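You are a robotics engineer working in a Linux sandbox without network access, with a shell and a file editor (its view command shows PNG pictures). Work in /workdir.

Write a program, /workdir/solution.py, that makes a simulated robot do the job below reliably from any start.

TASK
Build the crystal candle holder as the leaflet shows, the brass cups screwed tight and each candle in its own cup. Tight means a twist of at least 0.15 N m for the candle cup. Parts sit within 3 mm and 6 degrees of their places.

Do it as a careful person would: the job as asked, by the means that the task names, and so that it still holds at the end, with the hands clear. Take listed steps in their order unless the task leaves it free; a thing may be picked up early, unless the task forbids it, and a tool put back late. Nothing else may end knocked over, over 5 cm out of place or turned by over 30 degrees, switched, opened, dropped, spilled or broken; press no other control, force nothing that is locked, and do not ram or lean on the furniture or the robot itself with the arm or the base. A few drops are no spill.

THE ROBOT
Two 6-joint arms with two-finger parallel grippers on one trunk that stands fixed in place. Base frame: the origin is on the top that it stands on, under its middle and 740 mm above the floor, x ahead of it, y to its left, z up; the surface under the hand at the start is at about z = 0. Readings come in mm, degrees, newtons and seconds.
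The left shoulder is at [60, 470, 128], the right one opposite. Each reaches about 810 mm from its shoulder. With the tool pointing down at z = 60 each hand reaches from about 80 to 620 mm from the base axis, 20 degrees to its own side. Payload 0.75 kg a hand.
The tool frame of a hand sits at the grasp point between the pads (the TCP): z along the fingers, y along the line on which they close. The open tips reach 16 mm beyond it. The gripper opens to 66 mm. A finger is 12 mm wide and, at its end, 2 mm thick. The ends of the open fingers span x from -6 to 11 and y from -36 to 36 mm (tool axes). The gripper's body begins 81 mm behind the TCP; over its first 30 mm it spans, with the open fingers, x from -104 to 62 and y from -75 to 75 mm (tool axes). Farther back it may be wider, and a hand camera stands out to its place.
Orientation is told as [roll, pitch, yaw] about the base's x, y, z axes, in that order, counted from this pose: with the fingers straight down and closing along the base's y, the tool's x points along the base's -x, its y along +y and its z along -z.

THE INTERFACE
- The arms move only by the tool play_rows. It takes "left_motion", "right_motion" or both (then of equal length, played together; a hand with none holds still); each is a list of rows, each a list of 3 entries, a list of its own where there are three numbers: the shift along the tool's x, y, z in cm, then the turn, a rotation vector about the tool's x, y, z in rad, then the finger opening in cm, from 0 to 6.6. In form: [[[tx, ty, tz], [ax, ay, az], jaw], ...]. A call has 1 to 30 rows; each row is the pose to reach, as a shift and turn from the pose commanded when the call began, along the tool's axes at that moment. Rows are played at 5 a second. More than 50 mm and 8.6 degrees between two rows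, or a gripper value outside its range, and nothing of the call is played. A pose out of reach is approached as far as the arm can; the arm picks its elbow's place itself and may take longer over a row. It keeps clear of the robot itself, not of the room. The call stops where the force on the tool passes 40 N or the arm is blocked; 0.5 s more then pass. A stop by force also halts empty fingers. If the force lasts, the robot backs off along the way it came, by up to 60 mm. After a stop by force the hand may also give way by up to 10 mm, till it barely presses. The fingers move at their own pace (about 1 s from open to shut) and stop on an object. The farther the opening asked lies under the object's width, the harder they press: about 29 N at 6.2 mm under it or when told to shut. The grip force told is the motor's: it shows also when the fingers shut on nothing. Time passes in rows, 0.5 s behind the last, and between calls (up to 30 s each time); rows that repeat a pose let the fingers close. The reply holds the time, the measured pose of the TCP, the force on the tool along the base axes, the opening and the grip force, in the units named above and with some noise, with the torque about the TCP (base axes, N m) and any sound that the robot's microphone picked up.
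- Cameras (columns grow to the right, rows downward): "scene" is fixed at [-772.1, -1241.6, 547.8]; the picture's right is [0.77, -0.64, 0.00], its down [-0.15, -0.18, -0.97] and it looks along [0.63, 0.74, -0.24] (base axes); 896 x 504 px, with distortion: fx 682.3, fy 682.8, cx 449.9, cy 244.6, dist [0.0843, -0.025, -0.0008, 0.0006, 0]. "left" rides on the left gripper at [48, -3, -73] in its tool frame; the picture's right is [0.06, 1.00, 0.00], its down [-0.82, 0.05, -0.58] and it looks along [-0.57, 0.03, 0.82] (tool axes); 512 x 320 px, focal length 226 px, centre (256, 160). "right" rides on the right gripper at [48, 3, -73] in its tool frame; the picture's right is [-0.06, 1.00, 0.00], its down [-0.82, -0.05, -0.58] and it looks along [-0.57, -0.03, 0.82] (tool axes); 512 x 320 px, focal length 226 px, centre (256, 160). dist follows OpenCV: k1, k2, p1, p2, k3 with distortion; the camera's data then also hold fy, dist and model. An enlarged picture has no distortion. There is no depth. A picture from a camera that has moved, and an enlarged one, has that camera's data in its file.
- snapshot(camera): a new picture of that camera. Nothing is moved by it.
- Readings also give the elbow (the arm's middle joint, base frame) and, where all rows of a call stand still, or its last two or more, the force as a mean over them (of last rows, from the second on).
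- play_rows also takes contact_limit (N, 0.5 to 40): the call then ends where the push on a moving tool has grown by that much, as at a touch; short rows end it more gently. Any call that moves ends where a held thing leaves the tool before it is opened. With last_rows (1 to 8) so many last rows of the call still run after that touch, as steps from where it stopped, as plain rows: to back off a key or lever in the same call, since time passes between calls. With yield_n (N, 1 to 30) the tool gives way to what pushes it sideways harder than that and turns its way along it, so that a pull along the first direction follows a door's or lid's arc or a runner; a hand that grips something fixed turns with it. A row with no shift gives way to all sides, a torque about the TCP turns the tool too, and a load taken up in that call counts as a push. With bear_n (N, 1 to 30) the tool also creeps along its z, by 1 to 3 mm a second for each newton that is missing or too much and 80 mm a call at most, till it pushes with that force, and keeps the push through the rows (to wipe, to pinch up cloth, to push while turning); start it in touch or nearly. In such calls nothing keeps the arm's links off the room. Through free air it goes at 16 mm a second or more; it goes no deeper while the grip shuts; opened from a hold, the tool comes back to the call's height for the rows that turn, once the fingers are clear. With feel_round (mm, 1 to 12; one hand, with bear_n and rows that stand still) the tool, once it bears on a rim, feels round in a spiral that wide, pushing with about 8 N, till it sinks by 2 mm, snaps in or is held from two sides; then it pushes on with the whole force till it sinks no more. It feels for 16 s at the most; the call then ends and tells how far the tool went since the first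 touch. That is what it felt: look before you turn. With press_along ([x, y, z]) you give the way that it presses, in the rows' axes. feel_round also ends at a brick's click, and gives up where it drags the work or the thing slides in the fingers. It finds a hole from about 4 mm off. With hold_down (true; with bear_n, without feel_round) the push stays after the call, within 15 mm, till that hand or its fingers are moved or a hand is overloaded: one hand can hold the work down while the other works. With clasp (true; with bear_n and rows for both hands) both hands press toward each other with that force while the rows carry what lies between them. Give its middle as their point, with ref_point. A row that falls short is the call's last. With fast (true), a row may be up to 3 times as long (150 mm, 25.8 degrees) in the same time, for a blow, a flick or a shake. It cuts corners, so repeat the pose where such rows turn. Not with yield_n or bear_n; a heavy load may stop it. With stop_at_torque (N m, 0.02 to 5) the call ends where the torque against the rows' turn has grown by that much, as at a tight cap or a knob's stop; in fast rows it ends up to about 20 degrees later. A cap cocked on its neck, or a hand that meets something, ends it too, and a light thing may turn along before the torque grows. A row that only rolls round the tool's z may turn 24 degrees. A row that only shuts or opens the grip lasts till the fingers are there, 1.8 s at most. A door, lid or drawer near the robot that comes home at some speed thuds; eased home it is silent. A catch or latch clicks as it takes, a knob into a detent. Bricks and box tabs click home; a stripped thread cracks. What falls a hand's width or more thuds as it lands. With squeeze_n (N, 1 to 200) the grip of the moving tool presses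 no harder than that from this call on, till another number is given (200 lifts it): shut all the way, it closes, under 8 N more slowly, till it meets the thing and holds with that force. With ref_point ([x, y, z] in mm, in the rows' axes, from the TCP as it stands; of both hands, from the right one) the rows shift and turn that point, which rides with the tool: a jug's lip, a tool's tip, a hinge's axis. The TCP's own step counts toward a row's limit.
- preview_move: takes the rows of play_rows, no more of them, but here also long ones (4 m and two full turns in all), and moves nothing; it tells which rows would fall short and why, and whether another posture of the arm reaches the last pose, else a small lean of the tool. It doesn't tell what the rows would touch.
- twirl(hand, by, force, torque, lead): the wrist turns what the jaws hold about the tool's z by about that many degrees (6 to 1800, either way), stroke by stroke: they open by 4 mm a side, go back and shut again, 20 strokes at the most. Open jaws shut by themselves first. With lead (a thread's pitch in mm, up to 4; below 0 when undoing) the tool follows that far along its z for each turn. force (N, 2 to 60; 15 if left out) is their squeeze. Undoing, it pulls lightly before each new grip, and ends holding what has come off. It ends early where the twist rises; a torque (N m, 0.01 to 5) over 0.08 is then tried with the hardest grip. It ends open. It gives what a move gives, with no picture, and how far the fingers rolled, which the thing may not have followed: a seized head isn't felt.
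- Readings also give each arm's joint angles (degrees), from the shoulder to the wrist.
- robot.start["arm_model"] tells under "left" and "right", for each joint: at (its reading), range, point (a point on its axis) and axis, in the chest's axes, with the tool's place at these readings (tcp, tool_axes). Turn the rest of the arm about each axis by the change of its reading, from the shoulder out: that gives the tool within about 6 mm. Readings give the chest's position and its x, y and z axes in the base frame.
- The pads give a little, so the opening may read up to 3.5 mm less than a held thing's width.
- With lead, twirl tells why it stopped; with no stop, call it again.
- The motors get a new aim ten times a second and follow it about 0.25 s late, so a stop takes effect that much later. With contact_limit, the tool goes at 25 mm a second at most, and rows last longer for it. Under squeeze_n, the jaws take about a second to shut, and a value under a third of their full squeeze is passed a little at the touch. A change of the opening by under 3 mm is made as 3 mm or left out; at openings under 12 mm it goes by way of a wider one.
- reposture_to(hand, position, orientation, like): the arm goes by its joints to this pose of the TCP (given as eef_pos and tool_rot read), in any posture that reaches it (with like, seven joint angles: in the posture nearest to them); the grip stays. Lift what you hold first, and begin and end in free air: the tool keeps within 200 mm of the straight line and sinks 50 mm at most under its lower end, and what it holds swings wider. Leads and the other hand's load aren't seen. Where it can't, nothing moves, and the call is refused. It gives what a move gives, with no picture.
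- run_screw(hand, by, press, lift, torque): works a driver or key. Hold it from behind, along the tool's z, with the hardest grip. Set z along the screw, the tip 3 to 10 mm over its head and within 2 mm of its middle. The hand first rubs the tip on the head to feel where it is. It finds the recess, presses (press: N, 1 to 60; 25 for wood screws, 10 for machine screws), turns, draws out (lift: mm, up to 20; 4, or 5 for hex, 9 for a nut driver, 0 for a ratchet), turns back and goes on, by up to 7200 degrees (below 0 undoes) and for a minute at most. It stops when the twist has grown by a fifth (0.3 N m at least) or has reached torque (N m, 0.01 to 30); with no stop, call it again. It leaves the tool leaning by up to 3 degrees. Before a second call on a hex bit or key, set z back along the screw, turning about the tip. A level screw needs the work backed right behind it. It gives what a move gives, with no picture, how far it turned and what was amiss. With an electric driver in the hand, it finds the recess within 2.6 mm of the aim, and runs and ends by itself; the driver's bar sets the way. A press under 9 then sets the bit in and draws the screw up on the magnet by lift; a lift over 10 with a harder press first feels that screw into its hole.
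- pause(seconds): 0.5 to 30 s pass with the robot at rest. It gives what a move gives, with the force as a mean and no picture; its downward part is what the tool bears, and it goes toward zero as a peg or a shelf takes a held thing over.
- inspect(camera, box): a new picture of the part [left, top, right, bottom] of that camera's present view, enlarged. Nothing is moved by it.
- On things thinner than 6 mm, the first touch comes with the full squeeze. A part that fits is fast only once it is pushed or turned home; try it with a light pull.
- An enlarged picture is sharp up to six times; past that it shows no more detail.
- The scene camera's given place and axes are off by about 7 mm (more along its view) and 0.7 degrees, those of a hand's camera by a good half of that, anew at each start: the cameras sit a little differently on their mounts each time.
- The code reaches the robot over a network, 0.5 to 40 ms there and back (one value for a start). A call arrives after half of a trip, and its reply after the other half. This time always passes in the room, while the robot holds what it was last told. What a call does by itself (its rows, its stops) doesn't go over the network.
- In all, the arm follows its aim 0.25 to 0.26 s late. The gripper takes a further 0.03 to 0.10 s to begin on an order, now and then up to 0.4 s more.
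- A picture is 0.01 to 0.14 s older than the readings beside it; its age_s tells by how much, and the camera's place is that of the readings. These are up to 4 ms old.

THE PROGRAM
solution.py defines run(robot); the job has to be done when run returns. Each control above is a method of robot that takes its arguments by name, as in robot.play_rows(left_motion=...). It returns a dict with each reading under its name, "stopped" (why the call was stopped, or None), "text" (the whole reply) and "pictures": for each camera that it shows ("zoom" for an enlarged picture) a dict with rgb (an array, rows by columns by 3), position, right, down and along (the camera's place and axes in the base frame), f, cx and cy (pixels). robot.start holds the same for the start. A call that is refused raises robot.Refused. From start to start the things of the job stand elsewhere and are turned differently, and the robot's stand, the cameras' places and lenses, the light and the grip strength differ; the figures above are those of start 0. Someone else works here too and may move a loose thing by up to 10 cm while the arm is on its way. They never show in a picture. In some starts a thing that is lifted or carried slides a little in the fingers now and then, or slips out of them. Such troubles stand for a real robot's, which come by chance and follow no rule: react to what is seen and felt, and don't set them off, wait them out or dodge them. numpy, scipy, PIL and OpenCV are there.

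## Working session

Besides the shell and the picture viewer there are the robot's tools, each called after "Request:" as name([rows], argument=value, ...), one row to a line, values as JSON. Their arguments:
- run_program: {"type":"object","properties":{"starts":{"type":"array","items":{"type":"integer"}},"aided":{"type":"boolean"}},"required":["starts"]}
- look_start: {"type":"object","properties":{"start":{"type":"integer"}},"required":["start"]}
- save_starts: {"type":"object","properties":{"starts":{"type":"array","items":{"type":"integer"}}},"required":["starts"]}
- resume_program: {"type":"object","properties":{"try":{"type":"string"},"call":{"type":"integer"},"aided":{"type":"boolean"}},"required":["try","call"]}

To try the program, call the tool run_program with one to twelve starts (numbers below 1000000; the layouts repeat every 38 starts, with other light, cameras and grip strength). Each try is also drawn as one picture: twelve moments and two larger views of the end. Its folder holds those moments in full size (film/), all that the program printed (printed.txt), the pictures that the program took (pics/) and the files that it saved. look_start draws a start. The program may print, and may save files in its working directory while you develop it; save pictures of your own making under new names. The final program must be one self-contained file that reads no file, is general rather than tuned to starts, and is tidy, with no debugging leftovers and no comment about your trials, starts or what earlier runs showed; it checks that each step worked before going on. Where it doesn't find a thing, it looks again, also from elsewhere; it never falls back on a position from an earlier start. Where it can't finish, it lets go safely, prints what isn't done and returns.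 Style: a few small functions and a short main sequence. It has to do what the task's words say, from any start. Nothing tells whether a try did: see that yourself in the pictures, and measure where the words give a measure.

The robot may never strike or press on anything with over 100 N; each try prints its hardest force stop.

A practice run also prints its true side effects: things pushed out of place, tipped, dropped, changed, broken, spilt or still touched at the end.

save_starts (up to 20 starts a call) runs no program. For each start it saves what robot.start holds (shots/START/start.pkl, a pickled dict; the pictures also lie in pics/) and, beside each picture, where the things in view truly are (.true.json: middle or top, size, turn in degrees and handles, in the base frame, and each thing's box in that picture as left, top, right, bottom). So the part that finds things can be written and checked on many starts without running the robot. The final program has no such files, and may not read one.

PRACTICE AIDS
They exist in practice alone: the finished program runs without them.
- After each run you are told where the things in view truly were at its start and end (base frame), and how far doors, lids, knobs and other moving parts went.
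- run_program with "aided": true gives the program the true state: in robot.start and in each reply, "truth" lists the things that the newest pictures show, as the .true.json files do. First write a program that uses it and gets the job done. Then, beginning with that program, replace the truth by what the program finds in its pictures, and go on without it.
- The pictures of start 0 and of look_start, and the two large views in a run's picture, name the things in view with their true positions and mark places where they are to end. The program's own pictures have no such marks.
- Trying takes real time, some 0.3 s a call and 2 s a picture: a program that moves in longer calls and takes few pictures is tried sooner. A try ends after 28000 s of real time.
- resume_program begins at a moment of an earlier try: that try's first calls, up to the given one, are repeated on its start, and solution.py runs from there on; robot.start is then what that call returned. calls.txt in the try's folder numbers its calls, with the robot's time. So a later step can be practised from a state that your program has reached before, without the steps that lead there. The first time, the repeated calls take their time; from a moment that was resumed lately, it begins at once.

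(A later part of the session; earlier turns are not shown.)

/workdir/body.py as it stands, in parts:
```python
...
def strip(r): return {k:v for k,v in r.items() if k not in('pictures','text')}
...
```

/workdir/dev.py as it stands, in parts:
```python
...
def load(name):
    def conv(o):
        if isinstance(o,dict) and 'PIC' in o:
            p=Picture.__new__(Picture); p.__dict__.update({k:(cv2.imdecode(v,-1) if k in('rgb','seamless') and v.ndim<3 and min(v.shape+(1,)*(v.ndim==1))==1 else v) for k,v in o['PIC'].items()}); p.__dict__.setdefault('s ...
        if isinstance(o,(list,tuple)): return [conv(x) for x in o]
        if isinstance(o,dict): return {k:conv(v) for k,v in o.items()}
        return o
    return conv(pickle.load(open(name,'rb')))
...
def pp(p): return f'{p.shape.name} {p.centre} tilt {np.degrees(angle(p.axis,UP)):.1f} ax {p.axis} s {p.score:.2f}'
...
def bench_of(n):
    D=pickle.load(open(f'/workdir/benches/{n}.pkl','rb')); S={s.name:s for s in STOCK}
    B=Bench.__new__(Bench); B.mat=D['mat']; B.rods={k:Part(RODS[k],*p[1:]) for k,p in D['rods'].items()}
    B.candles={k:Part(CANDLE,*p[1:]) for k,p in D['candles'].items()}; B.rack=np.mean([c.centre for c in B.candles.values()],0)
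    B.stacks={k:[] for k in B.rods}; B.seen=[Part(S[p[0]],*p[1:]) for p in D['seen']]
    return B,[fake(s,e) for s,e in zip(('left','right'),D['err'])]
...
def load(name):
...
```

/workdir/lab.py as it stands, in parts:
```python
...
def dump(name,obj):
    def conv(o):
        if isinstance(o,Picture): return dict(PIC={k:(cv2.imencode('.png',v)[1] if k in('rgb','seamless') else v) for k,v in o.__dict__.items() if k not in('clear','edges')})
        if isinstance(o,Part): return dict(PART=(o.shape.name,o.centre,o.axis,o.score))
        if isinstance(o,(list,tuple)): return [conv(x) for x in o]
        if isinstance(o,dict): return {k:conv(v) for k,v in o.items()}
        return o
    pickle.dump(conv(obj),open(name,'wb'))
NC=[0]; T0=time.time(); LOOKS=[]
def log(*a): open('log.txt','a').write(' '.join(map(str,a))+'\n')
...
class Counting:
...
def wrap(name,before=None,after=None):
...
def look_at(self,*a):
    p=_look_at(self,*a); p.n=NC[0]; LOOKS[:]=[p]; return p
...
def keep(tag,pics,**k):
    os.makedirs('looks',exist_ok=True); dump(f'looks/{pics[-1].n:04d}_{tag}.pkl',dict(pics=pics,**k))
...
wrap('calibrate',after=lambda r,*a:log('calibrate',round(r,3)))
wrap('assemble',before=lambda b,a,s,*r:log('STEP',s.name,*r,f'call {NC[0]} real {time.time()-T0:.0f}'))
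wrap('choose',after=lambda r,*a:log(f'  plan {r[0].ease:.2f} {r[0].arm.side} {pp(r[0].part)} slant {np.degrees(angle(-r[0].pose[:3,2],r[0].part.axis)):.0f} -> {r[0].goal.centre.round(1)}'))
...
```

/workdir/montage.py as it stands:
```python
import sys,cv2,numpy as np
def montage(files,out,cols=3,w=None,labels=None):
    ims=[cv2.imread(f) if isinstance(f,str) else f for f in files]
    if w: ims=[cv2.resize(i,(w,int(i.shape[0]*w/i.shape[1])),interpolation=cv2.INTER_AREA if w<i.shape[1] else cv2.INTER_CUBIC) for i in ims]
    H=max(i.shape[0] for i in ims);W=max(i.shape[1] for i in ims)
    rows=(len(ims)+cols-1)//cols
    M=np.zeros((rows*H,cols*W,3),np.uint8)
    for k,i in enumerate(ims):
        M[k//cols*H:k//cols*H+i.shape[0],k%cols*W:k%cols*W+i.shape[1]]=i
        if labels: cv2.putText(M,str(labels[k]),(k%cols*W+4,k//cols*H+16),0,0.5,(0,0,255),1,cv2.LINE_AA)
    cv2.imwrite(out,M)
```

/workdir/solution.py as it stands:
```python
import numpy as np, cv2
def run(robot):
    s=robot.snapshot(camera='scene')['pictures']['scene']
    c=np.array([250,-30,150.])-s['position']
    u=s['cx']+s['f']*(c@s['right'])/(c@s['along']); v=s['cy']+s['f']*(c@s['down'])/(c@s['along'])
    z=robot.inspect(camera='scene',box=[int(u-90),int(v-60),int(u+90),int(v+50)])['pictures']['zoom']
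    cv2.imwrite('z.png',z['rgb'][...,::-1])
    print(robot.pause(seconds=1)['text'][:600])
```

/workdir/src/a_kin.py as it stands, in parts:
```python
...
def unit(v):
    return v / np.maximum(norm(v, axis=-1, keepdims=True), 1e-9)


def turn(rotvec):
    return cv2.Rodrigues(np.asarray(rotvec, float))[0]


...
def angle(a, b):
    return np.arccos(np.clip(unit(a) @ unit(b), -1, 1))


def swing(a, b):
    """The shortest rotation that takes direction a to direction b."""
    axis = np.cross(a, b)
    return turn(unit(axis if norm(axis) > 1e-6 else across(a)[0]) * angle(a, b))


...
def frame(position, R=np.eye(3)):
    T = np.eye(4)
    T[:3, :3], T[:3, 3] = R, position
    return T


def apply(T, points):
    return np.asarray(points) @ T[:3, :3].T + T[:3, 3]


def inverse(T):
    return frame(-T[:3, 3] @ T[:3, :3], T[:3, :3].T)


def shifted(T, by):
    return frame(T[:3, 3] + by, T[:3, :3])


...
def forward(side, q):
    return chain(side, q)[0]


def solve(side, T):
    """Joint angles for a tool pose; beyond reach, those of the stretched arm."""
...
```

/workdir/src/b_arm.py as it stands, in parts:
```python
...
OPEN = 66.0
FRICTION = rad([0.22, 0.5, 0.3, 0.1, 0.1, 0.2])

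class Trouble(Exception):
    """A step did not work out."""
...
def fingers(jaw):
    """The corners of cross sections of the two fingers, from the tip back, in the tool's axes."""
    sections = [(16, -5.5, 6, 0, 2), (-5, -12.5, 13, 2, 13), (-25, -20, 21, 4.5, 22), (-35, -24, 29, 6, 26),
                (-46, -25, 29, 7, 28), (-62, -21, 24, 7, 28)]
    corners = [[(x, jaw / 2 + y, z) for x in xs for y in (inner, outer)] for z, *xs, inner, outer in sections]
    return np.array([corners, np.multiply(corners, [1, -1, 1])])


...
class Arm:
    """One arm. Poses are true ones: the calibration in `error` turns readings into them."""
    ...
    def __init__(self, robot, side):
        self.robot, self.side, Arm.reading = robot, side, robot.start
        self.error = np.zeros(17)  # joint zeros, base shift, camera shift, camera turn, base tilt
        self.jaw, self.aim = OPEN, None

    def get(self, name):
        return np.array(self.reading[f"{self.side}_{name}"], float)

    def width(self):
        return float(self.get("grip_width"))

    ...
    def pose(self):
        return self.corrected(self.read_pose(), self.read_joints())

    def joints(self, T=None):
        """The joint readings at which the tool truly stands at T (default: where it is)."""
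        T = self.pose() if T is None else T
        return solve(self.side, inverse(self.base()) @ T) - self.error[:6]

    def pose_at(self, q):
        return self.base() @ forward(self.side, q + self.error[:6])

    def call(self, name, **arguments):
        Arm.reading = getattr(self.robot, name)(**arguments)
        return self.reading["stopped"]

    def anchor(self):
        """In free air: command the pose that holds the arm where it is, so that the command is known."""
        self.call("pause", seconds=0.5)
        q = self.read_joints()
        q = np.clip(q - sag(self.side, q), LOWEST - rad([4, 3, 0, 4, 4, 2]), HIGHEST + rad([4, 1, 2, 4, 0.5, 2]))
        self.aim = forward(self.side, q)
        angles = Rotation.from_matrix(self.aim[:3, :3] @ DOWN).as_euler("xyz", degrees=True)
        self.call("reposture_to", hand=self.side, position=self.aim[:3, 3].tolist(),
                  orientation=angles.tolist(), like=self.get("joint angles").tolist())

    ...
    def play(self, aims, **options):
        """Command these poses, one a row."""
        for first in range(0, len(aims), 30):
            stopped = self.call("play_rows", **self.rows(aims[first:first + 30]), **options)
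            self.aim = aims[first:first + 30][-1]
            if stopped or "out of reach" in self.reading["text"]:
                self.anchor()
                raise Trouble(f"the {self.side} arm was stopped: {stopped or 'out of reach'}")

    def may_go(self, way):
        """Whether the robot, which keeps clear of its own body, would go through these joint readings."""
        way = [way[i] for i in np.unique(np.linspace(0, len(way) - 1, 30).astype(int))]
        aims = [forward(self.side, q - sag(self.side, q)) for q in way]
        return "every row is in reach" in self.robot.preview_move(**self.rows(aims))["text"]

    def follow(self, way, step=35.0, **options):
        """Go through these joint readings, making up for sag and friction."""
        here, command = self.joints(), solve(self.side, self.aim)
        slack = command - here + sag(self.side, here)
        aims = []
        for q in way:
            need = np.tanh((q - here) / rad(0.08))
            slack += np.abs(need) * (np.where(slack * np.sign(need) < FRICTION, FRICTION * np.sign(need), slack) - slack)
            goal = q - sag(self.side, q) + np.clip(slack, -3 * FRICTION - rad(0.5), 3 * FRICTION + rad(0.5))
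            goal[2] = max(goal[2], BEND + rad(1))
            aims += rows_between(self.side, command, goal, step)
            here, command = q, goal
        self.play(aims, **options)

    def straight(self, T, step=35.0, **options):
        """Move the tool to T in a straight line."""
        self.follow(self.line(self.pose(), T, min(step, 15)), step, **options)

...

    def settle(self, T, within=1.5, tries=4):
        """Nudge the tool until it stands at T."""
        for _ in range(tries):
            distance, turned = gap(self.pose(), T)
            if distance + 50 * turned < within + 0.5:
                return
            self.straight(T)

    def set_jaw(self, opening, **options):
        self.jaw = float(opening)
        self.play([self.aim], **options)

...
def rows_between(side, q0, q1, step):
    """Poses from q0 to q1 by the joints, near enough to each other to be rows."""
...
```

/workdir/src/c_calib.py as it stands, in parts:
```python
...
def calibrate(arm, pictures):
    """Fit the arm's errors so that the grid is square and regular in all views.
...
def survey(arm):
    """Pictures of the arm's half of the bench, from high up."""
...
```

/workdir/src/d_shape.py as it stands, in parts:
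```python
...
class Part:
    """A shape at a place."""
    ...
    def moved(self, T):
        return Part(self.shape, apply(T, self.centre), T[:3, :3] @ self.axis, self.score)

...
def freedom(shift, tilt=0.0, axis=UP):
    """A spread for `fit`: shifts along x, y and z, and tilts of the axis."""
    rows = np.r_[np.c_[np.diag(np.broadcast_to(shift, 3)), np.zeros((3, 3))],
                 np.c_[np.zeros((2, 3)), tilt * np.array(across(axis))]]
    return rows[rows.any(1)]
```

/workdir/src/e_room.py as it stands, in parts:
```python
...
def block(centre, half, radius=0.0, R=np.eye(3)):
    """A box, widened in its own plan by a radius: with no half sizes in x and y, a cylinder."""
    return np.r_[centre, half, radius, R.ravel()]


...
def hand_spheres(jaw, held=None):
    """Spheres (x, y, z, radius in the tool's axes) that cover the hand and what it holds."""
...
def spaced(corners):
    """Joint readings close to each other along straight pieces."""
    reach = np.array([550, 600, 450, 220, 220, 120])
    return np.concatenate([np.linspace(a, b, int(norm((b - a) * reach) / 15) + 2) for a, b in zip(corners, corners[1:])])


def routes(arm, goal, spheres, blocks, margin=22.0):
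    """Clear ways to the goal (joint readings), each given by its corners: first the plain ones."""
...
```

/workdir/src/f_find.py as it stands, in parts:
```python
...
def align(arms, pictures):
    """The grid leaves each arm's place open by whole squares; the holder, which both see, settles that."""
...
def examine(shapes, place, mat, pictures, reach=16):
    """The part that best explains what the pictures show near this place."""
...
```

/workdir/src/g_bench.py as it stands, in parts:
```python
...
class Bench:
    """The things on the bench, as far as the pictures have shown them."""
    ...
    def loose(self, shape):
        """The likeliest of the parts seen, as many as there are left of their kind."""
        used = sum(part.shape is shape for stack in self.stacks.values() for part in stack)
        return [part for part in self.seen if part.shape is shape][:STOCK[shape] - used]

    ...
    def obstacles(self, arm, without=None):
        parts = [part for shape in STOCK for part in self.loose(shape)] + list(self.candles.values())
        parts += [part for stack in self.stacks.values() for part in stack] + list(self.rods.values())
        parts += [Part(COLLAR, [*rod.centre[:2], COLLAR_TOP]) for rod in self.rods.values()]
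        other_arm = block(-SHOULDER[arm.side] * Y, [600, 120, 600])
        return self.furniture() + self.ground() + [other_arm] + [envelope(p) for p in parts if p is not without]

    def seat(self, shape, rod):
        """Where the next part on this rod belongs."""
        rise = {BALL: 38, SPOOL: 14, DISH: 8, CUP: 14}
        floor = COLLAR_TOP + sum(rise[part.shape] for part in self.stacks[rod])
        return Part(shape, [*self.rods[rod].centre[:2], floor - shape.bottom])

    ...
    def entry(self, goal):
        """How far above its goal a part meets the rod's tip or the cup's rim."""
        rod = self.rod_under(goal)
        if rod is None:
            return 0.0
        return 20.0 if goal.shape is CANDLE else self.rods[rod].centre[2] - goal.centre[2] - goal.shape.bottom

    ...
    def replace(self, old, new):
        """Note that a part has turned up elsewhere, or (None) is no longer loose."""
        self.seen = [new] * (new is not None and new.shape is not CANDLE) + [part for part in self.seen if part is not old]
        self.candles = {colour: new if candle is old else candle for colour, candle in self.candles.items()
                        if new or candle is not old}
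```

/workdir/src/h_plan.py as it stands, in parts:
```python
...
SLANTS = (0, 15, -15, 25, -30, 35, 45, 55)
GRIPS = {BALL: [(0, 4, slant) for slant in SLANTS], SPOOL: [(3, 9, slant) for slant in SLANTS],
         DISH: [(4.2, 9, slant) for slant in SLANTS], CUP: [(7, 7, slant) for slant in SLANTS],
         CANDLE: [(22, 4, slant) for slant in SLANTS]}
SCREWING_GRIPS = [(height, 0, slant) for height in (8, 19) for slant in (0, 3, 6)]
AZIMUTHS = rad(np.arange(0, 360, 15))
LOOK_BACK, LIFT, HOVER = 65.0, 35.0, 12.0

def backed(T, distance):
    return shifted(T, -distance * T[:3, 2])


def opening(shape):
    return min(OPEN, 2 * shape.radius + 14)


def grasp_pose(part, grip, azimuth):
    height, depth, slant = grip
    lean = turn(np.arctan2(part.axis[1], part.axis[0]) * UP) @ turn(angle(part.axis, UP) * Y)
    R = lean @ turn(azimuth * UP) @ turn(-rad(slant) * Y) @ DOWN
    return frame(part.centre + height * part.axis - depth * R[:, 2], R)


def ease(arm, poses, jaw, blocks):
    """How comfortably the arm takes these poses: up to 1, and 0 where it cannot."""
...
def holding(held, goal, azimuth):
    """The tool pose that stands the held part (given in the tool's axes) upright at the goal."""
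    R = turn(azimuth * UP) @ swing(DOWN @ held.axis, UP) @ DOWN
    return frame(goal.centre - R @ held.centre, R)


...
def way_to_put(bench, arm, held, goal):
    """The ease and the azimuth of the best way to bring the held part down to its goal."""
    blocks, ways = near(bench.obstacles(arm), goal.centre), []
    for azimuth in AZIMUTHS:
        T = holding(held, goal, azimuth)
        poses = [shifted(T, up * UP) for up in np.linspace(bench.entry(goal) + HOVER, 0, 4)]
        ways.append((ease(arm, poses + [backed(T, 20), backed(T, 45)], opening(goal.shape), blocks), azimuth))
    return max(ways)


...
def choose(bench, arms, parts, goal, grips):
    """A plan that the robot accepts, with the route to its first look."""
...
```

View /workdir/runs/016_start41/z.png

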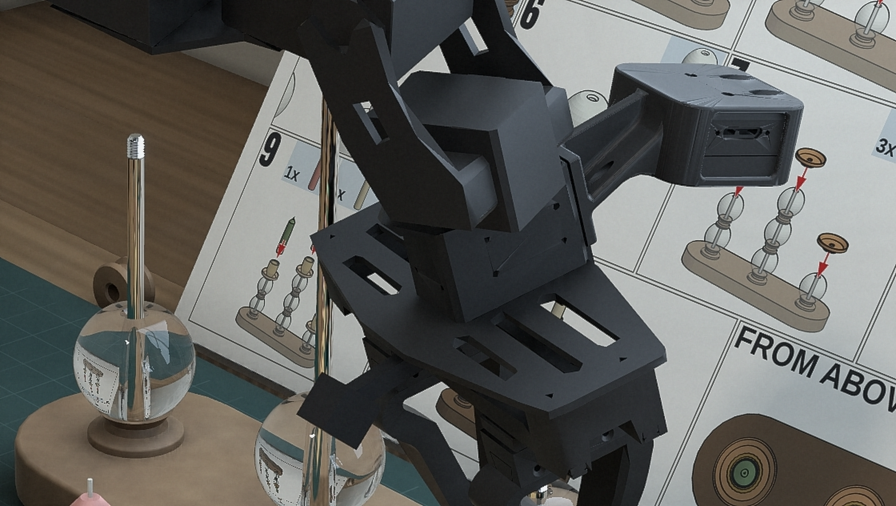

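```bash
cd /workdir; python - <<'E'
import re
p='src/b_arm.py'; s=open(p).read()
s=s.replace("FRICTION = rad([0.22, 0.5, 0.3, 0.1, 0.1, 0.2])","FRICTION, MOST_TRIM = rad([0.2, 0.5, 0.22, 0.08, 0.1, 0.15]), rad([0.6, 1.5, 1.5, 0.6, 0.8, 0.6])")
s=s.replace("""        self.jaw, self.aim = OPEN, None
""","""        self.jaw, self.aim, self.held = OPEN, None, None
        self.heading, self.trim = np.zeros((2, 6))  # each joint's last direction, and what its command lacked
""")
s=s.replace("""        self.aim = forward(self.side, q)
        angles""","""        self.aim, (self.heading, self.trim) = forward(self.side, q), np.zeros((2, 6))
        angles""")
a=s.index("    def follow(self"); b=s.index("    def straight(self")
s=s[:a]+'''    def follow(self, way, step=35.0, **options):
        """Go through these joint readings, making up for sag, friction and the last errors."""
        here, command, aims = self.joints(), solve(self.side, self.aim), []
        for q in way:
            need = np.tanh((q - here) / rad(0.1))
            self.heading += np.abs(need) * (np.sign(need) - self.heading)
            self.trim *= np.exp(-np.abs(q - here).max() / rad(40))
            goal = q - sag(self.side, q) + FRICTION * self.heading + self.trim
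            goal[2] = max(goal[2], BEND + rad(1))
            aims += rows_between(self.side, command, goal, step)
            here, command = q, goal
        self.play(aims, **options)
        self.trim = np.clip(self.trim + 0.6 * (here - self.joints()), -MOST_TRIM, MOST_TRIM)

'''+s[b:]
a=s.index("    def settle(self"); b=s.index("    def set_jaw(self")
s=s[:a]+'''    def settle(self, T, within, step=8.0):
        """Move the tool to T and nudge it until it stands there; sideways errors count most."""
        for _ in range(10):
            self.straight(T, step)
            if norm((self.pose() - T)[:3, 3] * [1, 1, 0.5]) < within:
                return

    def eased(self, T):
        """T, leaned outward as far as it takes for the elbow to stay bent."""
        hinge = unit(np.cross(T[:3, 3] - SHOULDER[self.side], UP))
        leaned = (frame(T[:3, 3], turn(lean * hinge) @ T[:3, :3]) for lean in rad(np.arange(9)))
        return next((P for P in leaned if self.joints(P)[2] > rad(28)), T)

'''+s[b:]
open(p,'w').write(s)

p='src/h_plan.py'; s=open(p).read()
s=s.replace("BALL: [(0, 4, slant)","BALL: [(0, 6, slant)")
s=s.replace("""        poses = [shifted(T, up * UP) for up in np.linspace(bench.entry(goal) + HOVER, 0, 4)]
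        ways.append((ease(arm, poses + [backed(T, 20), backed(T, 45)], opening(goal.shape), blocks), azimuth))""",
"""        poses = [arm.eased(shifted(T, (bench.entry(goal) + HOVER) * UP))]
        poses += [shifted(T, up * UP) for up in np.linspace(bench.entry(goal) + 2, 0, 4)]
        poses += [arm.eased(backed(T, distance)) for distance in (20, RETREAT)]
        ways.append((ease(arm, poses, opening(goal.shape), blocks), azimuth))""")
s=s.replace("LOOK_BACK, LIFT, HOVER = 65.0, 35.0, 12.0","LOOK_BACK, LIFT, HOVER, RETREAT = 65.0, 35.0, 15.0, 45.0")
open(p,'w').write(s)
E
cat > src/i_work.py <<'E'


# ---------------------------------------------------------------- handling the parts

class Replan(Trouble):
    """A part lies otherwise than was thought."""


def travel(bench, arm, goal):
    """Go to these joint readings, clear of everything."""
    for route in itertools.islice(routes(arm, goal, hand_spheres(arm.jaw, arm.held), bench.obstacles(arm)), 12):
        if arm.may_go(spaced(route)):
            return arm.follow(route[1:])
    raise Trouble(f"the {arm.side} arm has no free way")


def park(bench, arm):
    if np.abs(arm.joints() - PARKED).max() > rad(3):
        arm.anchor()
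        travel(bench, arm, PARKED)


def holds(arm):
    return arm.held is not None and -7 < arm.width() - 2 * arm.held.shape.radius < 2.5


def take(bench, plan, route):
    """Look at the part on the way in, grip it and lift it."""
    arm, part, T, pictures = plan.arm, plan.part, plan.pose, []
    arm.follow(route[1:])
    for back in (LOOK_BACK, 25):
        arm.settle(backed(T, back), within=4, step=15)
        pictures.append(arm.look_at(part.centre, part.shape.radius + 20))
        seen = locate(bench, part, pictures)
        R = swing(part.axis * np.sign(part.axis @ seen.axis), seen.axis)
        T, part = frame(seen.centre + R @ (T[:3, 3] - part.centre), R @ T[:3, :3]), seen
    arm.settle(T, within=1.0)
    arm.set_jaw(0)
    arm.held = part.moved(inverse(arm.pose()))
    arm.held.axis, arm.held.centre[1] = -arm.held.axis * np.sign(arm.held.axis[2]), 0
    if not holds(arm):
        raise Trouble(f"the {arm.side} hand has missed the {part.shape.name}")
    bench.replace(part, None)
    arm.straight(shifted(T, LIFT * UP), step=10)


def locate(bench, part, pictures):
    """The part as these close pictures show it."""
    if part.shape is CANDLE:
        seen = fit([part], pictures, freedom([1.5, 1.5, 0.3], 0.01))[0]
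    else:
        seen = examine([part.shape], part.centre[:2], bench.mat, pictures, reach=10)
    if seen.score < 0.17:
        bench.replace(part, None)
        raise Trouble(f"a {part.shape.name} is no longer where it was seen")
    bench.replace(part, seen)
    alike = abs(seen.axis @ part.axis) if part.shape in (BALL, SPOOL) else seen.axis @ part.axis
    if norm(seen.centre - part.centre) > 6 or alike < np.cos(rad(12)):
        raise Replan(f"a {part.shape.name} lies otherwise")
    return seen


def look_in_hand(arm):
    """Note where the part now sits between the fingers."""
    if not holds(arm):
        raise Trouble(f"the {arm.side} hand has lost its part")
    held = arm.held
    picture = arm.look_at(apply(arm.pose(), held.centre), max(held.shape.radius, held.shape.top) + 10)
    R = picture.tool[:3, :3].T
    spread = np.block([[R * [[2], [0.5], [2]], np.zeros((3, 3))], [np.zeros((2, 3)), R[:2] * [[0.015], [0.05]]]])
    arm.held = fit([held.moved(picture.tool)], [picture], spread)[0].moved(inverse(picture.tool))


def let_go(arm):
    arm.set_jaw(opening(arm.held.shape))
    arm.held = None
    arm.straight(arm.eased(backed(arm.pose(), RETREAT)), step=10)


def check_seat(arm, goal):
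    picture = arm.look_at(goal.centre, max(goal.shape.radius, goal.shape.top) + 15)
    return fit([goal], [picture], freedom([1, 1, 2], 0.03))[0]


def put(bench, arm, goal):
    """Bring the held part down to its goal: onto a rod, into a cup, or on the bench."""
    def above(height):
        return shifted(holding(arm.held, goal, azimuth), height * UP)

    def height():
        return apply(arm.pose(), arm.held.centre)[2] - goal.centre[2]

    entry, (_, azimuth) = bench.entry(goal), way_to_put(bench, arm, arm.held, goal)
    travel(bench, arm, arm.joints(arm.eased(above(entry + HOVER))))
    look_in_hand(arm)
    arm.settle(arm.eased(above(entry + 7)), within=1.5, step=4)
    arm.settle(above(entry + 2), within=0.8, step=3)
    if goal.shape is CUP and entry:
        return screw(arm, goal, above, entry)
    if entry:
        for depth in (1, 4, 8):
            arm.straight(above(entry - depth), step=2)
        if height() > entry - 4:
            raise Trouble(f"the {goal.shape.name} does not go on")
    for _ in range(5):
        arm.straight(above(-1), step=7)
        if height() < 1:
            break
    let_go(arm)
    check_seat(arm, goal)


def screw(arm, goal, above, entry):
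    for depth in (1, 3):
        arm.straight(above(entry - depth), step=2)
    for _ in range(3):
        arm.call("twirl", hand=arm.side, by=1800, force=15, torque=0.25, lead=1.0)
        arm.look_at(goal.centre, 40)
        if "twist" in arm.reading["text"] or arm.reading["stopped"]:
            break
    arm.jaw = opening(CUP)
    arm.anchor()
    let_go(arm)
    check_seat(arm, goal)


def assemble(bench, arms, shape, rod, colour=None):
    """Put the next part on this rod."""
    goal = bench.seat(shape, rod)
    for _ in range(6):
        parts = [bench.candles[colour]] if colour else bench.loose(shape)
        plan, route = choose(bench, arms, parts, goal, SCREWING_GRIPS if shape is CUP else GRIPS[shape])
        for other in arms:
            if other is not plan.arm and np.abs(other.joints() - PARKED).max() > rad(3):
                park(bench, other)
                plan.arm.anchor()
        try:
            take(bench, plan, route)
            put(bench, plan.arm, plan.goal)
        except Replan:
            continue
        if plan.goal is goal:
            return bench.stacks[rod].append(goal)
        bench.replace(None, plan.goal)
    raise Trouble("failed")


STEPS = [(BALL, "tall"), (BALL, "medium"), (BALL, "short"), (SPOOL, "tall"), (SPOOL, "medium"), (BALL, "tall"),
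         (BALL, "medium"), (SPOOL, "tall"), (BALL, "tall"), (DISH, "tall"), (DISH, "medium"), (DISH, "short"),
         (CUP, "short"), (CUP, "medium"), (CUP, "tall"),
         (CANDLE, "short", "pink"), (CANDLE, "medium", "green"), (CANDLE, "tall", "cream")]


def run(robot):
    arms = [Arm(robot, side) for side in SHOULDER]
    for arm in arms:
        arm.anchor()
        arm.follow([arm.joints() + rad([0, -25, 25, 0, 0, 0]) * (arm.joints()[2] < rad(50))])
        arm.straight(shifted(arm.pose(), UP * max(0, 280 - arm.pose()[2, 3])))
        arm.follow([PARKED])
    pictures = []
    for arm in arms:
        views = survey(arm)
        calibrate(arm, views)
        pictures += views
    align(arms, pictures)
    bench = Bench(pictures)
    for step in STEPS:
        assemble(bench, arms, *step)
    for arm in arms:
        park(bench, arm)
E
python - <<'E'
p='/workdir/lab.py'; s=open(p).read()
a=s.index("wrap('assemble'")
s=s[:a]+'''def save_state(bench,arms,shape,*r):
    log('STEP',shape.name,*r,f'call {NC[0]} real {time.time()-T0:.0f}')
    os.makedirs('states',exist_ok=True)
    dump(f'states/{NC[0]}.pkl',dict(bench=bench.__dict__,arms=[{k:v for k,v in a.__dict__.items() if k!='robot'} for a in arms],step=(shape.name,)+r))
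wrap('assemble',before=save_state)
wrap('choose',after=lambda r,*a:log(f'  plan {r[0].ease:.2f} {r[0].arm.side} {pp(r[0].part)} slant {np.degrees(angle(-r[0].pose[:3,2],r[0].part.axis)):.0f} -> {r[0].goal.centre.round(1)}'))
wrap('locate',before=lambda b,p,pics:keep('locate',pics,part=p,mat=b.mat),after=lambda r,b,p,pics:log(f'  locate {pp(r)} moved {r.centre-p.centre}'))
H=[0]
def _hand(r,arm):
    h,r=H[0],arm.held; keep('hand',LOOKS,held=h,out=r); log(f'  in hand {pp(r)} moved {r.centre-h.centre} {np.degrees(np.cross(h.axis,r.axis))} world {pp(r.moved(arm.pose()))}')
wrap('look_in_hand',before=lambda arm:H.__setitem__(0,arm.held),after=_hand)
wrap('check_seat',after=lambda r,arm,g:(keep('seat',LOOKS,goal=g,out=r),log(f'  seat {pp(r)} off {r.centre-g.centre}')))
for _n in('take','put','travel'): wrap(_n)
_follow=Arm.follow; CTRL=[]
def follow(self,way,*a,**k):
    _follow(self,way,*a,**k); e=(self.pose()-self.pose_at(way[-1]))[:3,3]
    log(f'          err {e.round(1)} trim {np.degrees(self.trim)}')
    open('ctrl.txt','a').write(repr([self.side,self.joints().tolist(),solve(self.side,self.aim).tolist(),self.heading.tolist(),list(map(float,way[-1])),self.held.shape.name if self.held else ''])+'\\n')
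Arm.follow=follow
_run=run
def run(robot): _run(Counting(robot))
def restore(robot,path):
    S={s.name:s for s in STOCK}
    def conv(o):
        if isinstance(o,dict) and 'PART' in o:
            n,c,ax,sc=o['PART']; return Part(S[n] if n in S else min(RODS.values(),key=lambda r:abs(COLLAR_TOP-r.bottom-c[2])),c,ax,sc)
        if isinstance(o,list): return [conv(x) for x in o]
        if isinstance(o,dict): return {k:conv(v) for k,v in o.items()}
        return o
    D=conv(pickle.loads(path)); robot=Counting(robot); NC[0]=D.get('call',0)
    bench=Bench.__new__(Bench); bench.__dict__.update(D['bench'])
    arms=[Arm(robot,s) for s in SHOULDER]
    for a,d in zip(arms,D['arms']): a.__dict__.update(d)
    return bench,arms
'''
open(p,'w').write(s)
E
cat > mk.py <<'E'
"""mk.py [try call [extra.py]]: builds solution.py; with a try and call, one that resumes there"""
import sys,glob,pickle
s=''.join(open(f).read() for f in sorted(glob.glob('/workdir/src/*.py')))+open('/workdir/lab.py').read()
if len(sys.argv)>2:
    D=pickle.load(open(f'/workdir/runs/{sys.argv[1]}/states/{sys.argv[2]}.pkl','rb')); D['call']=int(sys.argv[2])
    s+=f'\nSTATE={pickle.dumps(D)!r}\n'
    s+=open(sys.argv[3]).read() if len(sys.argv)>3 else open('/workdir/resume.py').read()
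open('/workdir/solution.py','w').write(s)
E
cat > resume.py <<'E'
def run(robot):
    bench,arms=restore(robot,STATE)
    for step in STEPS[sum(map(len,bench.stacks.values())):]:
        assemble(bench,arms,*step)
    for arm in arms: park(bench,arm)
E
python mk.py; python -c "
from dev import *
B,A=bench_of(0)
for r in B.stacks:
  B.stacks[r]=[]
for sh,r in [(s[0],s[1]) for s in STEPS[:12]]: B.stacks[r].append(B.seat(sh,r))
for r in B.stacks:
  g=B.seat(CUP,r)
  for a in A:
    for grip in SCREWING_GRIPS:
      held=g.moved(inverse(grasp_pose(g,grip,0))); print(r,a.side,grip,np.round(way_to_put(B,a,held,g),2))
"
```

```text
medium left (8, 0, 0) [0.8  1.57]
medium left (8, 0, 3) [0.79 0.52]
medium left (8, 0, 6) [0.78 0.  ]
medium left (19, 0, 0) [1.   6.02]
medium left (19, 0, 3) [1.   6.02]
medium left (19, 0, 6) [1.   6.02]
medium right (8, 0, 0) [0.   6.02]
medium right (8, 0, 3) [0.   6.02]
medium right (8, 0, 6) [0.   6.02]
medium right (19, 0, 0) [0.   6.02]
medium right (19, 0, 3) [0.   6.02]
medium right (19, 0, 6) [0.   6.02]
tall left (8, 0, 0) [0.   6.02]
tall left (8, 0, 3) [0.42 5.24]
tall left (8, 0, 6) [0.74 5.24]
tall left (19, 0, 0) [0.   6.02]
tall left (19, 0, 3) [0.   6.02]
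tall left (19, 0, 6) [0.86 5.24]
tall right (8, 0, 0) [0.   6.02]
tall right (8, 0, 3) [0.   6.02]
tall right (8, 0, 6) [0.   6.02]
tall right (19, 0, 0) [0.   6.02]
tall right (19, 0, 3) [0.   6.02]
tall right (19, 0, 6) [0.   6.02]
short left (8, 0, 0) [0.   6.02]
short left (8, 0, 3) [0.   6.02]
short left (8, 0, 6) [0.   6.02]
short left (19, 0, 0) [0.   6.02]
short left (19, 0, 3) [0.   6.02]
short left (19, 0, 6) [0.   6.02]
short right (8, 0, 0) [0.8 5.5]
short right (8, 0, 3) [0.79 1.05]
short right (8, 0, 6) [0.78 1.83]
short right (19, 0, 0) [1.  5.5]
short right (19, 0, 3) [1.  5.5]
short right (19, 0, 6) [1.  5.5]
```

Request:
run_program(starts=[38,41,5])

```text
start 38: the program crashed; ended at 240 s after 255 calls; force stops 0; side effects: none; picture: runs/017_start38/film.png
truly, at the start (base frame, mm): crystal ball middle [378.0, 244.0, 28.0], turned 121.0 degrees; spool spacer middle [167.0, 204.0, 12.0], turned -165.0 degrees; crystal ball middle [91.0, 61.0, 19.0], turned -144.0 degrees; drip dish middle [273.0, -185.0, 16.0], turned -32.0 degrees; green candle middle [220.0, -57.0, 59.0], turned -90.0 degrees; crystal ball middle [236.0, 424.0, 19.0], turned -102.0 degrees; spool spacer middle [207.0, 141.0, 16.0], turned -25.0 degrees; crystal ball middle [109.0, 229.0, 19.0], turned 178.0 degrees; spool spacer middle [363.0, 337.0, 16.0], turned 49.0 degrees; drip dish middle [256.0, -278.0, 16.0], turned 173.0 degrees; cream candle middle [220.0, -102.0, 59.0], turned -90.0 degrees; crystal ball middle [433.0, 376.0, 19.0], turned -125.0 degrees; drip dish middle [359.0, -174.0, 16.0], turned -83.0 degrees; pink candle middle [220.0, -12.0, 59.0], turned -90.0 degrees; candle cup middle [104.0, -140.0, 17.0], turned -51.0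 degrees; candle cup middle [343.0, -320.0, 15.0], turned 178.0 degrees
truly, at the end (base frame, mm): crystal ball middle [350.0, 25.0, 62.0], turned 91.0 degrees; spool spacer middle [117.0, 155.0, 7.0], turned 158.0 degrees; crystal ball middle [350.0, -75.0, 62.0], turned 51.0 degrees; drip dish middle [273.0, -185.0, 16.0], turned -32.0 degrees; green candle middle [220.0, -57.0, 59.0], turned -90.0 degrees; crystal ball middle [236.0, 424.0, 19.0], turned -102.0 degrees; spool spacer middle [207.0, 141.0, 16.0], turned -25.0 degrees; crystal ball middle [109.0, 229.0, 19.0], turned 178.0 degrees; spool spacer middle [363.0, 337.0, 16.0], turned 49.0 degrees; drip dish middle [256.0, -278.0, 16.0], turned 173.0 degrees; cream candle middle [220.0, -102.0, 59.0], turned -90.0 degrees; crystal ball middle [349.0, 125.0, 62.0], turned 9.0 degrees; drip dish middle [359.0, -174.0, 16.0], turned -83.0 degrees; pink candle middle [220.0, -12.0, 59.0], turned -90.0 degrees; candle cup middle [104.0, -140.0, 17.0], turned -51.0 degrees; candle cup middle [343.0, -320.0, 15.0], turned 178.0 degrees
Traceback (most recent call last):
  File "solution.py", line 1362, in run
    def run(robot): _run(Counting(robot))
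                    ~~~~^^^^^^^^^^^^^^^^^
  File "solution.py", line 1286, in run
    assemble(bench, arms, *step)
    ~~~~~~~~^^^^^^^^^^^^^^^^^^^^
  File "solution.py", line 1323, in g
    try: r=f(*a,**k)
           ~^^^^^^^^
  File "solution.py", line 1255, in assemble
    take(bench, plan, route)
    ~~~~^^^^^^^^^^^^^^^^^^^^
  File "solution.py", line 1323, in g
    try: r=f(*a,**k)
           ~^^^^^^^^
  File "solution.py", line 1151, in take
    seen = locate(bench, part, pictures)
  File "solution.py", line 1323, in g
    try: r=f(*a,**k)
           ~^^^^^^^^
  File "solution.py", line 1172, in locate
    raise Trouble(f"a {part.shape.name} is no longer where it was seen")
<run_path>.Trouble: a spool is no longer where it was seen

start 41: the program crashed; ended at 205 s after 225 calls; force stops 0; side effects: none; picture: runs/017_start41/film.png
truly, at the start (base frame, mm): crystal ball middle [121.0, 138.0, 28.0], turned 132.0 degrees; crystal ball middle [290.0, 280.0, 28.0], turned 91.0 degrees; drip dish middle [182.0, -206.0, 16.0], turned 130.0 degrees; green candle middle [120.0, -57.0, 59.0], turned -90.0 degrees; crystal ball middle [125.0, 332.0, 28.0], turned -23.0 degrees; spool spacer middle [129.0, 52.0, 16.0], turned 171.0 degrees; crystal ball middle [-65.0, 207.0, 19.0], turned -147.0 degrees; spool spacer middle [359.0, 267.0, 12.0], turned -86.0 degrees; crystal ball middle [197.0, 392.0, 19.0], turned 106.0 degrees; drip dish middle [67.0, -275.0, 12.0], turned -80.0 degrees; cream candle middle [120.0, -102.0, 59.0], turned -90.0 degrees; crystal ball middle [377.0, 401.0, 19.0], turned -30.0 degrees; drip dish middle [377.0, -264.0, 7.0], turned 159.0 degrees; pink candle middle [120.0, -12.0, 59.0], turned -90.0 degrees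; candle cup middle [5.0, -123.0, 17.0], turned 169.0 degrees; candle cup middle [143.0, -317.0, 15.0], turned -4.0 degrees
truly, at the end (base frame, mm): crystal ball middle [250.0, 25.0, 62.0], turned 15.0 degrees; crystal ball middle [250.0, 124.0, 62.0], turned 76.0 degrees; drip dish middle [182.0, -206.0, 16.0], turned 130.0 degrees; green candle middle [120.0, -57.0, 59.0], turned -90.0 degrees; crystal ball middle [125.0, 332.0, 28.0], turned -23.0 degrees; spool spacer middle [129.0, 52.0, 16.0], turned 171.0 degrees; crystal ball middle [-65.0, 207.0, 19.0], turned -147.0 degrees; spool spacer middle [359.0, 267.0, 12.0], turned -86.0 degrees; crystal ball middle [197.0, 392.0, 19.0], turned 106.0 degrees; drip dish middle [67.0, -275.0, 12.0], turned -79.0 degrees; cream candle middle [120.0, -102.0, 59.0], turned -90.0 degrees; crystal ball middle [404.0, 457.0, 22.0], turned -8.0 degrees; drip dish middle [377.0, -264.0, 7.0], turned 159.0 degrees; pink candle middle [120.0, -12.0, 59.0], turned -90.0 degrees; candle cup middle [5.0, -123.0, 17.0], turned 169.0 degrees; candle cup middle [143.0, -317.0, 15.0], turned -4.0 degrees
Traceback (most recent call last):
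  File "solution.py", line 1362, in run
    def run(robot): _run(Counting(robot))
                    ~~~~^^^^^^^^^^^^^^^^^
  File "solution.py", line 1286, in run
    assemble(bench, arms, *step)
    ~~~~~~~~^^^^^^^^^^^^^^^^^^^^
  File "solution.py", line 1323, in g
    try: r=f(*a,**k)
           ~^^^^^^^^
  File "solution.py", line 1256, in assemble
    put(bench, plan.arm, plan.goal)
    ~~~^^^^^^^^^^^^^^^^^^^^^^^^^^^^
  File "solution.py", line 1323, in g
    try: r=f(*a,**k)
           ~^^^^^^^^
  File "solution.py", line 1211, in put
    travel(bench, arm, arm.joints(arm.eased(above(entry + HOVER))))
    ~~~~~~^^^^^^^^^^^^^^^^^^^^^^^^^^^^^^^^^^^^^^^^^^^^^^^^^^^^^^^^^
  File "solution.py", line 1323, in g
    try: r=f(*a,**k)
           ~^^^^^^^^
  File "solution.py", line 1130, in travel
    return arm.follow(route[1:])
           ~~~~~~~~~~^^^^^^^^^^^
  File "solution.py", line 1357, in follow
    _follow(self,way,*a,**k); e=(self.pose()-self.pose_at(way[-1]))[:3,3]
    ~~~~~~~^^^^^^^^^^^^^^^^^
  File "solution.py", line 307, in follow
    self.play(aims, **options)
    ~~~~~~~~~^^^^^^^^^^^^^^^^^
  File "solution.py", line 288, in play
    raise Trouble(f"the {self.side} arm was stopped: {stopped or 'out of reach'}")
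<run_path>.Trouble: the left arm was stopped: stopped in row 6 (left hand): the held thing left the tool; the commanded pose is now the measured one

start 5: the program crashed; ended at 163 s after 200 calls; force stops 0; side effects: ch ball0 is still touched; ch ball0 does not stay where it was left; picture: runs/017_start5/film.png
truly, at the start (base frame, mm): crystal ball middle [463.0, 264.0, 28.0], turned 111.0 degrees; spool spacer middle [124.0, 17.0, 7.0], turned -34.0 degrees; crystal ball middle [108.0, 122.0, 19.0], turned -103.0 degrees; drip dish middle [79.0, -81.0, 7.0], turned -133.0 degrees; green candle middle [270.0, -7.0, 59.0], turned -90.0 degrees; crystal ball middle [90.0, 314.0, 19.0], turned -172.0 degrees; spool spacer middle [287.0, 120.0, 16.0], turned 78.0 degrees; crystal ball middle [262.0, 461.0, 19.0], turned -160.0 degrees; spool spacer middle [395.0, 280.0, 16.0], turned 145.0 degrees; crystal ball middle [379.0, 344.0, 28.0], turned -36.0 degrees; drip dish middle [327.0, -147.0, 16.0], turned -173.0 degrees; cream candle middle [270.0, -52.0, 59.0], turned -90.0 degrees; crystal ball middle [408.0, 463.0, 19.0], turned 26.0 degrees; drip dish middle [450.0, -130.0, 16.0], turned -90.0 degrees; pink candle middle [270.0, 38.0, 59.0], turned -90.0 degrees; candle cup middle [608.0, -167.0, 17.0], turned -43.0 degrees
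truly, at the end (base frame, mm): crystal ball middle [398.0, 175.0, 167.0], turned -159.0 degrees; spool spacer middle [124.0, 17.0, 7.0], turned -34.0 degrees; crystal ball middle [108.0, 122.0, 19.0], turned -103.0 degrees; drip dish middle [79.0, -81.0, 7.0], turned -133.0 degrees; green candle middle [270.0, -7.0, 59.0], turned -90.0 degrees; crystal ball middle [90.0, 314.0, 19.0], turned -172.0 degrees; spool spacer middle [287.0, 120.0, 16.0], turned 78.0 degrees; crystal ball middle [262.0, 461.0, 19.0], turned -160.0 degrees; spool spacer middle [395.0, 280.0, 16.0], turned 145.0 degrees; crystal ball middle [400.0, 75.0, 62.0], turned -50.0 degrees; drip dish middle [327.0, -147.0, 16.0], turned -173.0 degrees; cream candle middle [270.0, -52.0, 59.0], turned -90.0 degrees; crystal ball middle [408.0, 463.0, 19.0], turned 26.0 degrees; drip dish middle [450.0, -130.0, 16.0], turned -90.0 degrees; pink candle middle [270.0, 38.0, 59.0], turned -90.0 degrees; candle cup middle [608.0, -167.0, 17.0], turned -43.0 degrees
Traceback (most recent call last):
  File "solution.py", line 1362, in run
    def run(robot): _run(Counting(robot))
                    ~~~~^^^^^^^^^^^^^^^^^
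  File "solution.py", line 1286, in run
    assemble(bench, arms, *step)
    ~~~~~~~~^^^^^^^^^^^^^^^^^^^^
  File "solution.py", line 1323, in g
    try: r=f(*a,**k)
           ~^^^^^^^^
  File "solution.py", line 1256, in assemble
    put(bench, plan.arm, plan.goal)
    ~~~^^^^^^^^^^^^^^^^^^^^^^^^^^^^
  File "solution.py", line 1323, in g
    try: r=f(*a,**k)
           ~^^^^^^^^
  File "solution.py", line 1221, in put
    raise Trouble(f"the {goal.shape.name} does not go on")
<run_path>.Trouble: the ball does not go on
```

```bash
cd /workdir; cat > lg.sh <<'E'
#!/bin/bash
# lg.sh run from-pattern count
grep -v preview /workdir/runs/$1/log.txt | sed -n "/$2/,\$p" | python -c "
import sys,re
out=[]
for l in sys.stdin:
    l=l.rstrip()
    if l.strip().startswith('err'): out[-1]+=' '+l.strip().split(' trim')[0]
    else: out.append(l)
for l in out: print(re.sub(r' +',' ',l).replace('play_rows ','').replace('[ ','[').replace('. ',' ').replace('.]',']')[:${4:-260}])
" | head -${3:-60}
E
chmod +x lg.sh; ./lg.sh 017_start5 STEP 70; ./lg.sh 017_start41 'STEP ball short' 30
```

```text
STEP ball tall call 156 real 84
 plan 0.60 left ball [373.6 340.8 28.4] ax [0 0 1] s 0.41 slant 55 -> [394.8 71.8 61.5]
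 #158 t111 l r16 p[318.7 326.3 68.9] q[-63 -4 149 79 53 -139] F[0.7 -0.1 3 ] M[0.04 0.01 0.02] w58.9 err [1.3 0.5 -0.1]
 #159 t111 l r1 p[318.3 325.4 70.2] q[-63 -4 149 79 53 -139] F[2.1 -2.7 -0.4] M[0.02 0.02 0.04] w58.9 err [0.9 -0.3 1.1]
 locate ball [373.9 340.1 28.1] ax [0 0 1] s 0.57 moved [0.35 -0.71 -0.26]
 #161 t113 l r3 p[347.9 334 45.1] q[-55 3 148 90 48 -146] F[-2.5 2.9 -0.1] M[0 -0.07 0.04] w58.9 err [-1.6 0.5 -0.8]
 locate ball [374.3 340.1 27.9] ax [0 0 1] s 0.53 moved [0.31 0.02 -0.16]
 #163 t114 l r4 p[368.8 340.6 31.6] q[-50 7 147 98 46 -150] F[-2.7 1.6 2 ] M[0.05 -0.03 0.04] w58.9 err [-0.7 1.7 0.2]
 #164 t115 l r1 p[369.2 338.5 30.9] q[-50 8 147 97 46 -150] F[-0.8 2.5 1.1] M[-0.03 0.06 -0.09] w58.9 err [-0.3 -0.3 -0.5]
 #165 t116 l r1 p[369.7 337.3 30.9] q[-50 8 147 97 45 -150] F[-0.5 0.7 -0.1] M[0.04 -0.03 0.05] w43.2
 #166 t118 l r5 p[368.8 339.1 65.2] q[-50 -0 146 88 45 -137] F[-0.1 -0.1 -3.9] M[-0.04 0.02 -0.02] w43.2 err [-0.7 0.2 -1.2]
 #168 t121 l r13 p[388.2 71.1 241.8] q[-68 15 84 56 64 -86] F[-0.2 -0.3 0.6] M[0.05 0.05 0.02] w43.2 err [-1.4 -0.7 3.2]
 in hand ball [-1.3 0.4 6.9] ax [-0.82 0.01 -0.58] s 0.47 moved [-0.72 0.42 1.02] [0.32 0.06 -0.46] world ball [394.6 71.5 238.8] ax [0 0.02 1 ] s 0.47
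 #170 t122 l r3 p[388.8 71.4 232 ] q[-68 15 86 58 64 -87] F[0 -0.2 1.2] M[0.05 0.04 0.01] w43.2 err [0.4 0.1 1.4]
 #171 t124 l r3 p[389.4 72.2 224.3] q[-68 16 86 58 64 -88] F[0.3 0.4 0.3] M[0.01 0.07 -0.06] w43.2 err [1.1 0.9 -1.3]
 #172 t124 l r1 p[388.1 72 224.3] q[-68 16 86 58 64 -88] F[1.2 -0.1 -2.3] M[-0.01 0.02 -0.05] w43.2 err [-0.3 0.7 -1.3]
 #173 t125 l r1 p[388.3 71.2 224.4] q[-68 16 86 58 64 -88] F[0.5 -0.6 -2.3] M[0 -0.06 0.05] w43.2 err [-0.1 -0.1 -1.2]
 #174 t126 l r1 p[387.5 69.9 223.3] q[-68 16 86 58 63 -88] F[0.2 -2.4 -1.4] M[-0.03 -0.05 0.01] w43.2 err [-0.9 -1.4 0.8]
 #175 t127 l r3 p[388.8 70.8 221.3] q[-68 16 87 58 63 -89] F[-0.7 -0.9 1.4] M[0.05 0.06 0.05] w43.2 err [0.4 -0.5 1.8]
 #176 t128 l r3 p[389.3 71.1 216.4] q[-68 16 87 59 63 -90] F[-0.7 0.3 0 ] M[-0.03 0 0.01] w43.2 err [0.9 -0.2 0.9]
 #177 t133 l r22 p[389.1 72 65.1] q[-68 28 99 72 52 -115] F[0.6 -0.8 1 ] M[0.07 0.03 0.02] w43.2 err [0.8 0.7 1.7]
 #178 t134 l r1 p[389.1 72 64.7] q[-68 28 99 72 52 -115] F[-0.1 1.2 2.1] M[-0.09 0.02 0.03] w59.2
 #179 t136 l r6 p[352.4 70 89.9] q[-73 24 101 68 57 -114] F[1.8 -4.5 -2.2] M[-0.03 0 -0.03] w59.2 err [0.1 -1.3 -0.6]
 seat ball [395.2 71.4 61.5] ax [0.02 0.05 1 ] s 0.40 off [0.41 -0.38 0.02]
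STEP ball medium call 180 real 112
 plan 0.95 left ball [457.6 260.8 28 ] ax [0 0 1] s 0.32 slant 35 -> [394.8 171.8 61.5]
 #182 t145 l r30 p[488 314.6 163.8] q[-6 19 83 -32 80 105] F[0.8 -0.3 0.6] M[0.03 0.04 0.01] w59.2
 #183 t146 l r2 p[468.8 299.7 90.3] q[-8 22 94 -35 70 110] F[0.8 -0.5 1.2] M[0.02 0.01 0.01] w59.2 err [0.6 -0.4 4.2]
 #184 t147 l r1 p[468.2 299.9 86.6] q[-8 22 94 -35 70 110] F[1.1 -0.4 1.7] M[0.02 0.03 0 ] w59.2 err [0.1 -0.3 0.4]
 locate ball [458.3 260.2 27.9] ax [0 0 1] s 0.48 moved [0.75 -0.58 -0.1 ]
 #186 t148 l r3 p[463.9 278 54.7] q[-11 25 96 -37 64 112] F[-0.4 0.7 1.6] M[0.04 0.04 0 ] w59.2 err [1 0.6 1.5]
 locate ball [458.2 260.1 27.8] ax [0 0 1] s 0.48 moved [-0.11 -0.12 -0 ]
 #188 t150 l r4 p[460.1 263.8 33.4] q[-13 27 98 -38 61 112] F[1.4 -0.3 2.4] M[0.03 0.06 -0.03] w59.2 err [1 0.3 0.7]
 #189 t150 l r1 p[459.2 263.4 32.7] q[-13 27 98 -38 61 112] F[0.8 0.9 -0.4] M[-0.01 0.08 0 ] w59.2 err [0.1 -0.1 -0.1]
 #190 t152 l r1 p[458.9 263.4 31.5] q[-13 27 98 -39 61 113] F[2.7 0.3 1.4] M[0.05 0.05 -0.08] w43.2
 #191 t153 l r4 p[455.6 264.6 61.3] q[-13 24 97 -37 65 109] F[-0.3 -0.5 -4.8] M[-0.03 -0.07 0.04] w43.2 err [-3.5 1.2 -6.5]
 #193 t158 l r20 p[391.8 172.4 189.7] q[-51 -1 106 28 46 -50] F[-0.4 0.7 0.7] M[0.01 0.03 -0.01] w43.2 err [0.2 -0.2 2.4]
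 in hand ball [-1.6 -0.2 8 ] ax [-0.58 -0 -0.81] s 0.42 moved [-0.97 -0.22 3.12] [-0.22 0.39 0.15] world ball [397.4 170.7 184.1] ax [0 -0 1] s 0.42
 #195 t159 l r3 p[390.1 173.4 180.8] q[-52 -1 108 30 44 -52] F[2.9 -3.9 -0.2] M[0.06 0.09 -0.01] w43.2 err [0.9 -0.1 -0.4]
 #196 t160 l r2 p[387.9 172.7 176.2] q[-52 -1 108 29 44 -52] F[-0.5 -1.1 0.5] M[0.04 -0.01 0.02] w43.2 err [-1.2 -0.9 -0 ]
 #197 t160 l r1 p[389 172.9 176.7] q[-52 -1 108 30 43 -52] F[-1.6 1.5 -0.2] M[0.02 0.05 0.05] w43.2 err [-0.2 -0.6 0.4]
 #198 t161 l r2 p[390.3 173.6 173.9] q[-52 -1 109 30 43 -53] F[0.6 -0.2 0.5] M[-0.02 -0.01 -0.05] w43.2 err [1.1 0.1 0.7]
 #199 t162 l r2 p[390.1 173.4 171.7] q[-52 -1 109 30 43 -53] F[1.5 -0.7 2 ] M[0.04 0.01 0.06] w43.2 err [0.9 -0.2 1.5]
 #200 t163 l r3 p[391.2 173.1 170.4] q[-51 -1 109 31 42 -54] F[2.5 -0.9 3.6] M[0.01 -0.04 -0.03] w43.2 err [2.1 -0.5 4.2]
 !! put: the ball does not go on
 !! assemble: the ball does not go on
STEP ball short call 211 real 160
 plan 0.99 left ball [379.2 403.4 19.5] ax [0 0 1] s 0.30 slant 15 -> [252.5 -73.1 61.5]
 #214 t195 l r13 p[364.9 400.1 88.6] q[-15 -11 132 4 44 -19] F[3.2 -1.5 -0.2] M[0.05 0.04 0.03] w58.9 err [4.1 -3.2 0.5]
 #215 t196 l r1 p[362.1 402.2 89 ] q[-15 -12 133 3 44 -18] F[3.5 -1.2 -0.8] M[0 -0.07 0.06] w58.9 err [1.4 -1.2 0.9]
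 locate ball [378.4 403.4 19.7] ax [0 0 1] s 0.44 moved [-0.72 0.08 0.15]
 #217 t197 l r3 p[369.2 405.7 51.3] q[-14 -6 135 4 36 -18] F[0.9 -0.6 1.9] M[0 0.07 0 ] w58.9 err [-1.2 2.3 1.6]
 locate ball [378.5 403.5 19.5] ax [0 0 1] s 0.38 moved [0.02 0.1 -0.15]
 #219 t198 l r4 p[376.6 403.6 26 ] q[-14 -1 135 5 31 -19] F[0.9 0.6 2.2] M[0.01 0.06 -0.07] w58.9 err [-0.3 0 0.7]
 #220 t200 l r1 p[377.3 404 25.1] q[-14 -1 135 5 31 -20] F[-0.3 0.6 4.3] M[0.05 0.04 0.04] w43.9
 #221 t202 l r5 p[373.5 404.5 56.5] q[-14 -6 133 4 38 -18] F[0.3 1.1 -3.4] M[-0.02 0 0 ] w43.9 err [-3.4 0.9 -3.8]
 #223 t204 l r21 p[374.7 404.9 232.6] q[-13 -17 108 2 74 -15] F[-0.5 -0.2 -2.6] M[-0.02 -0.01 0.08] w0.0 ['stopped in row 6 (left hand): the held thing left the tool; the commanded pose is now the measured one']
 #224 t205 l pause {'seconds': 0.5} r0 p[374.7 404.9 232.7] q[-13 -17 108 2 74 -15] F[0.3 -0.3 0.1] M[0.03 0.03 0.03] w0.0
 #225 t205 l reposture_to r0 p[374.5 405 232.7] q[-13 -17 108 2 74 -15] F[-1.6 -0.2 -0.4] M[0 -0.05 -0.01] w0.0
 !! travel: the left arm was stopped: stopped in row 6 (left hand): the held thing left the tool; the commanded pose is now the measured one
 !! put: the left arm was stopped: stopped in row 6 (left hand): the held thing left the tool; the commanded pose is now the measured one
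 !! assemble: the left arm was stopped: stopped in row 6 (left hand): the held thing left the tool; the commanded pose is now the measured one
```

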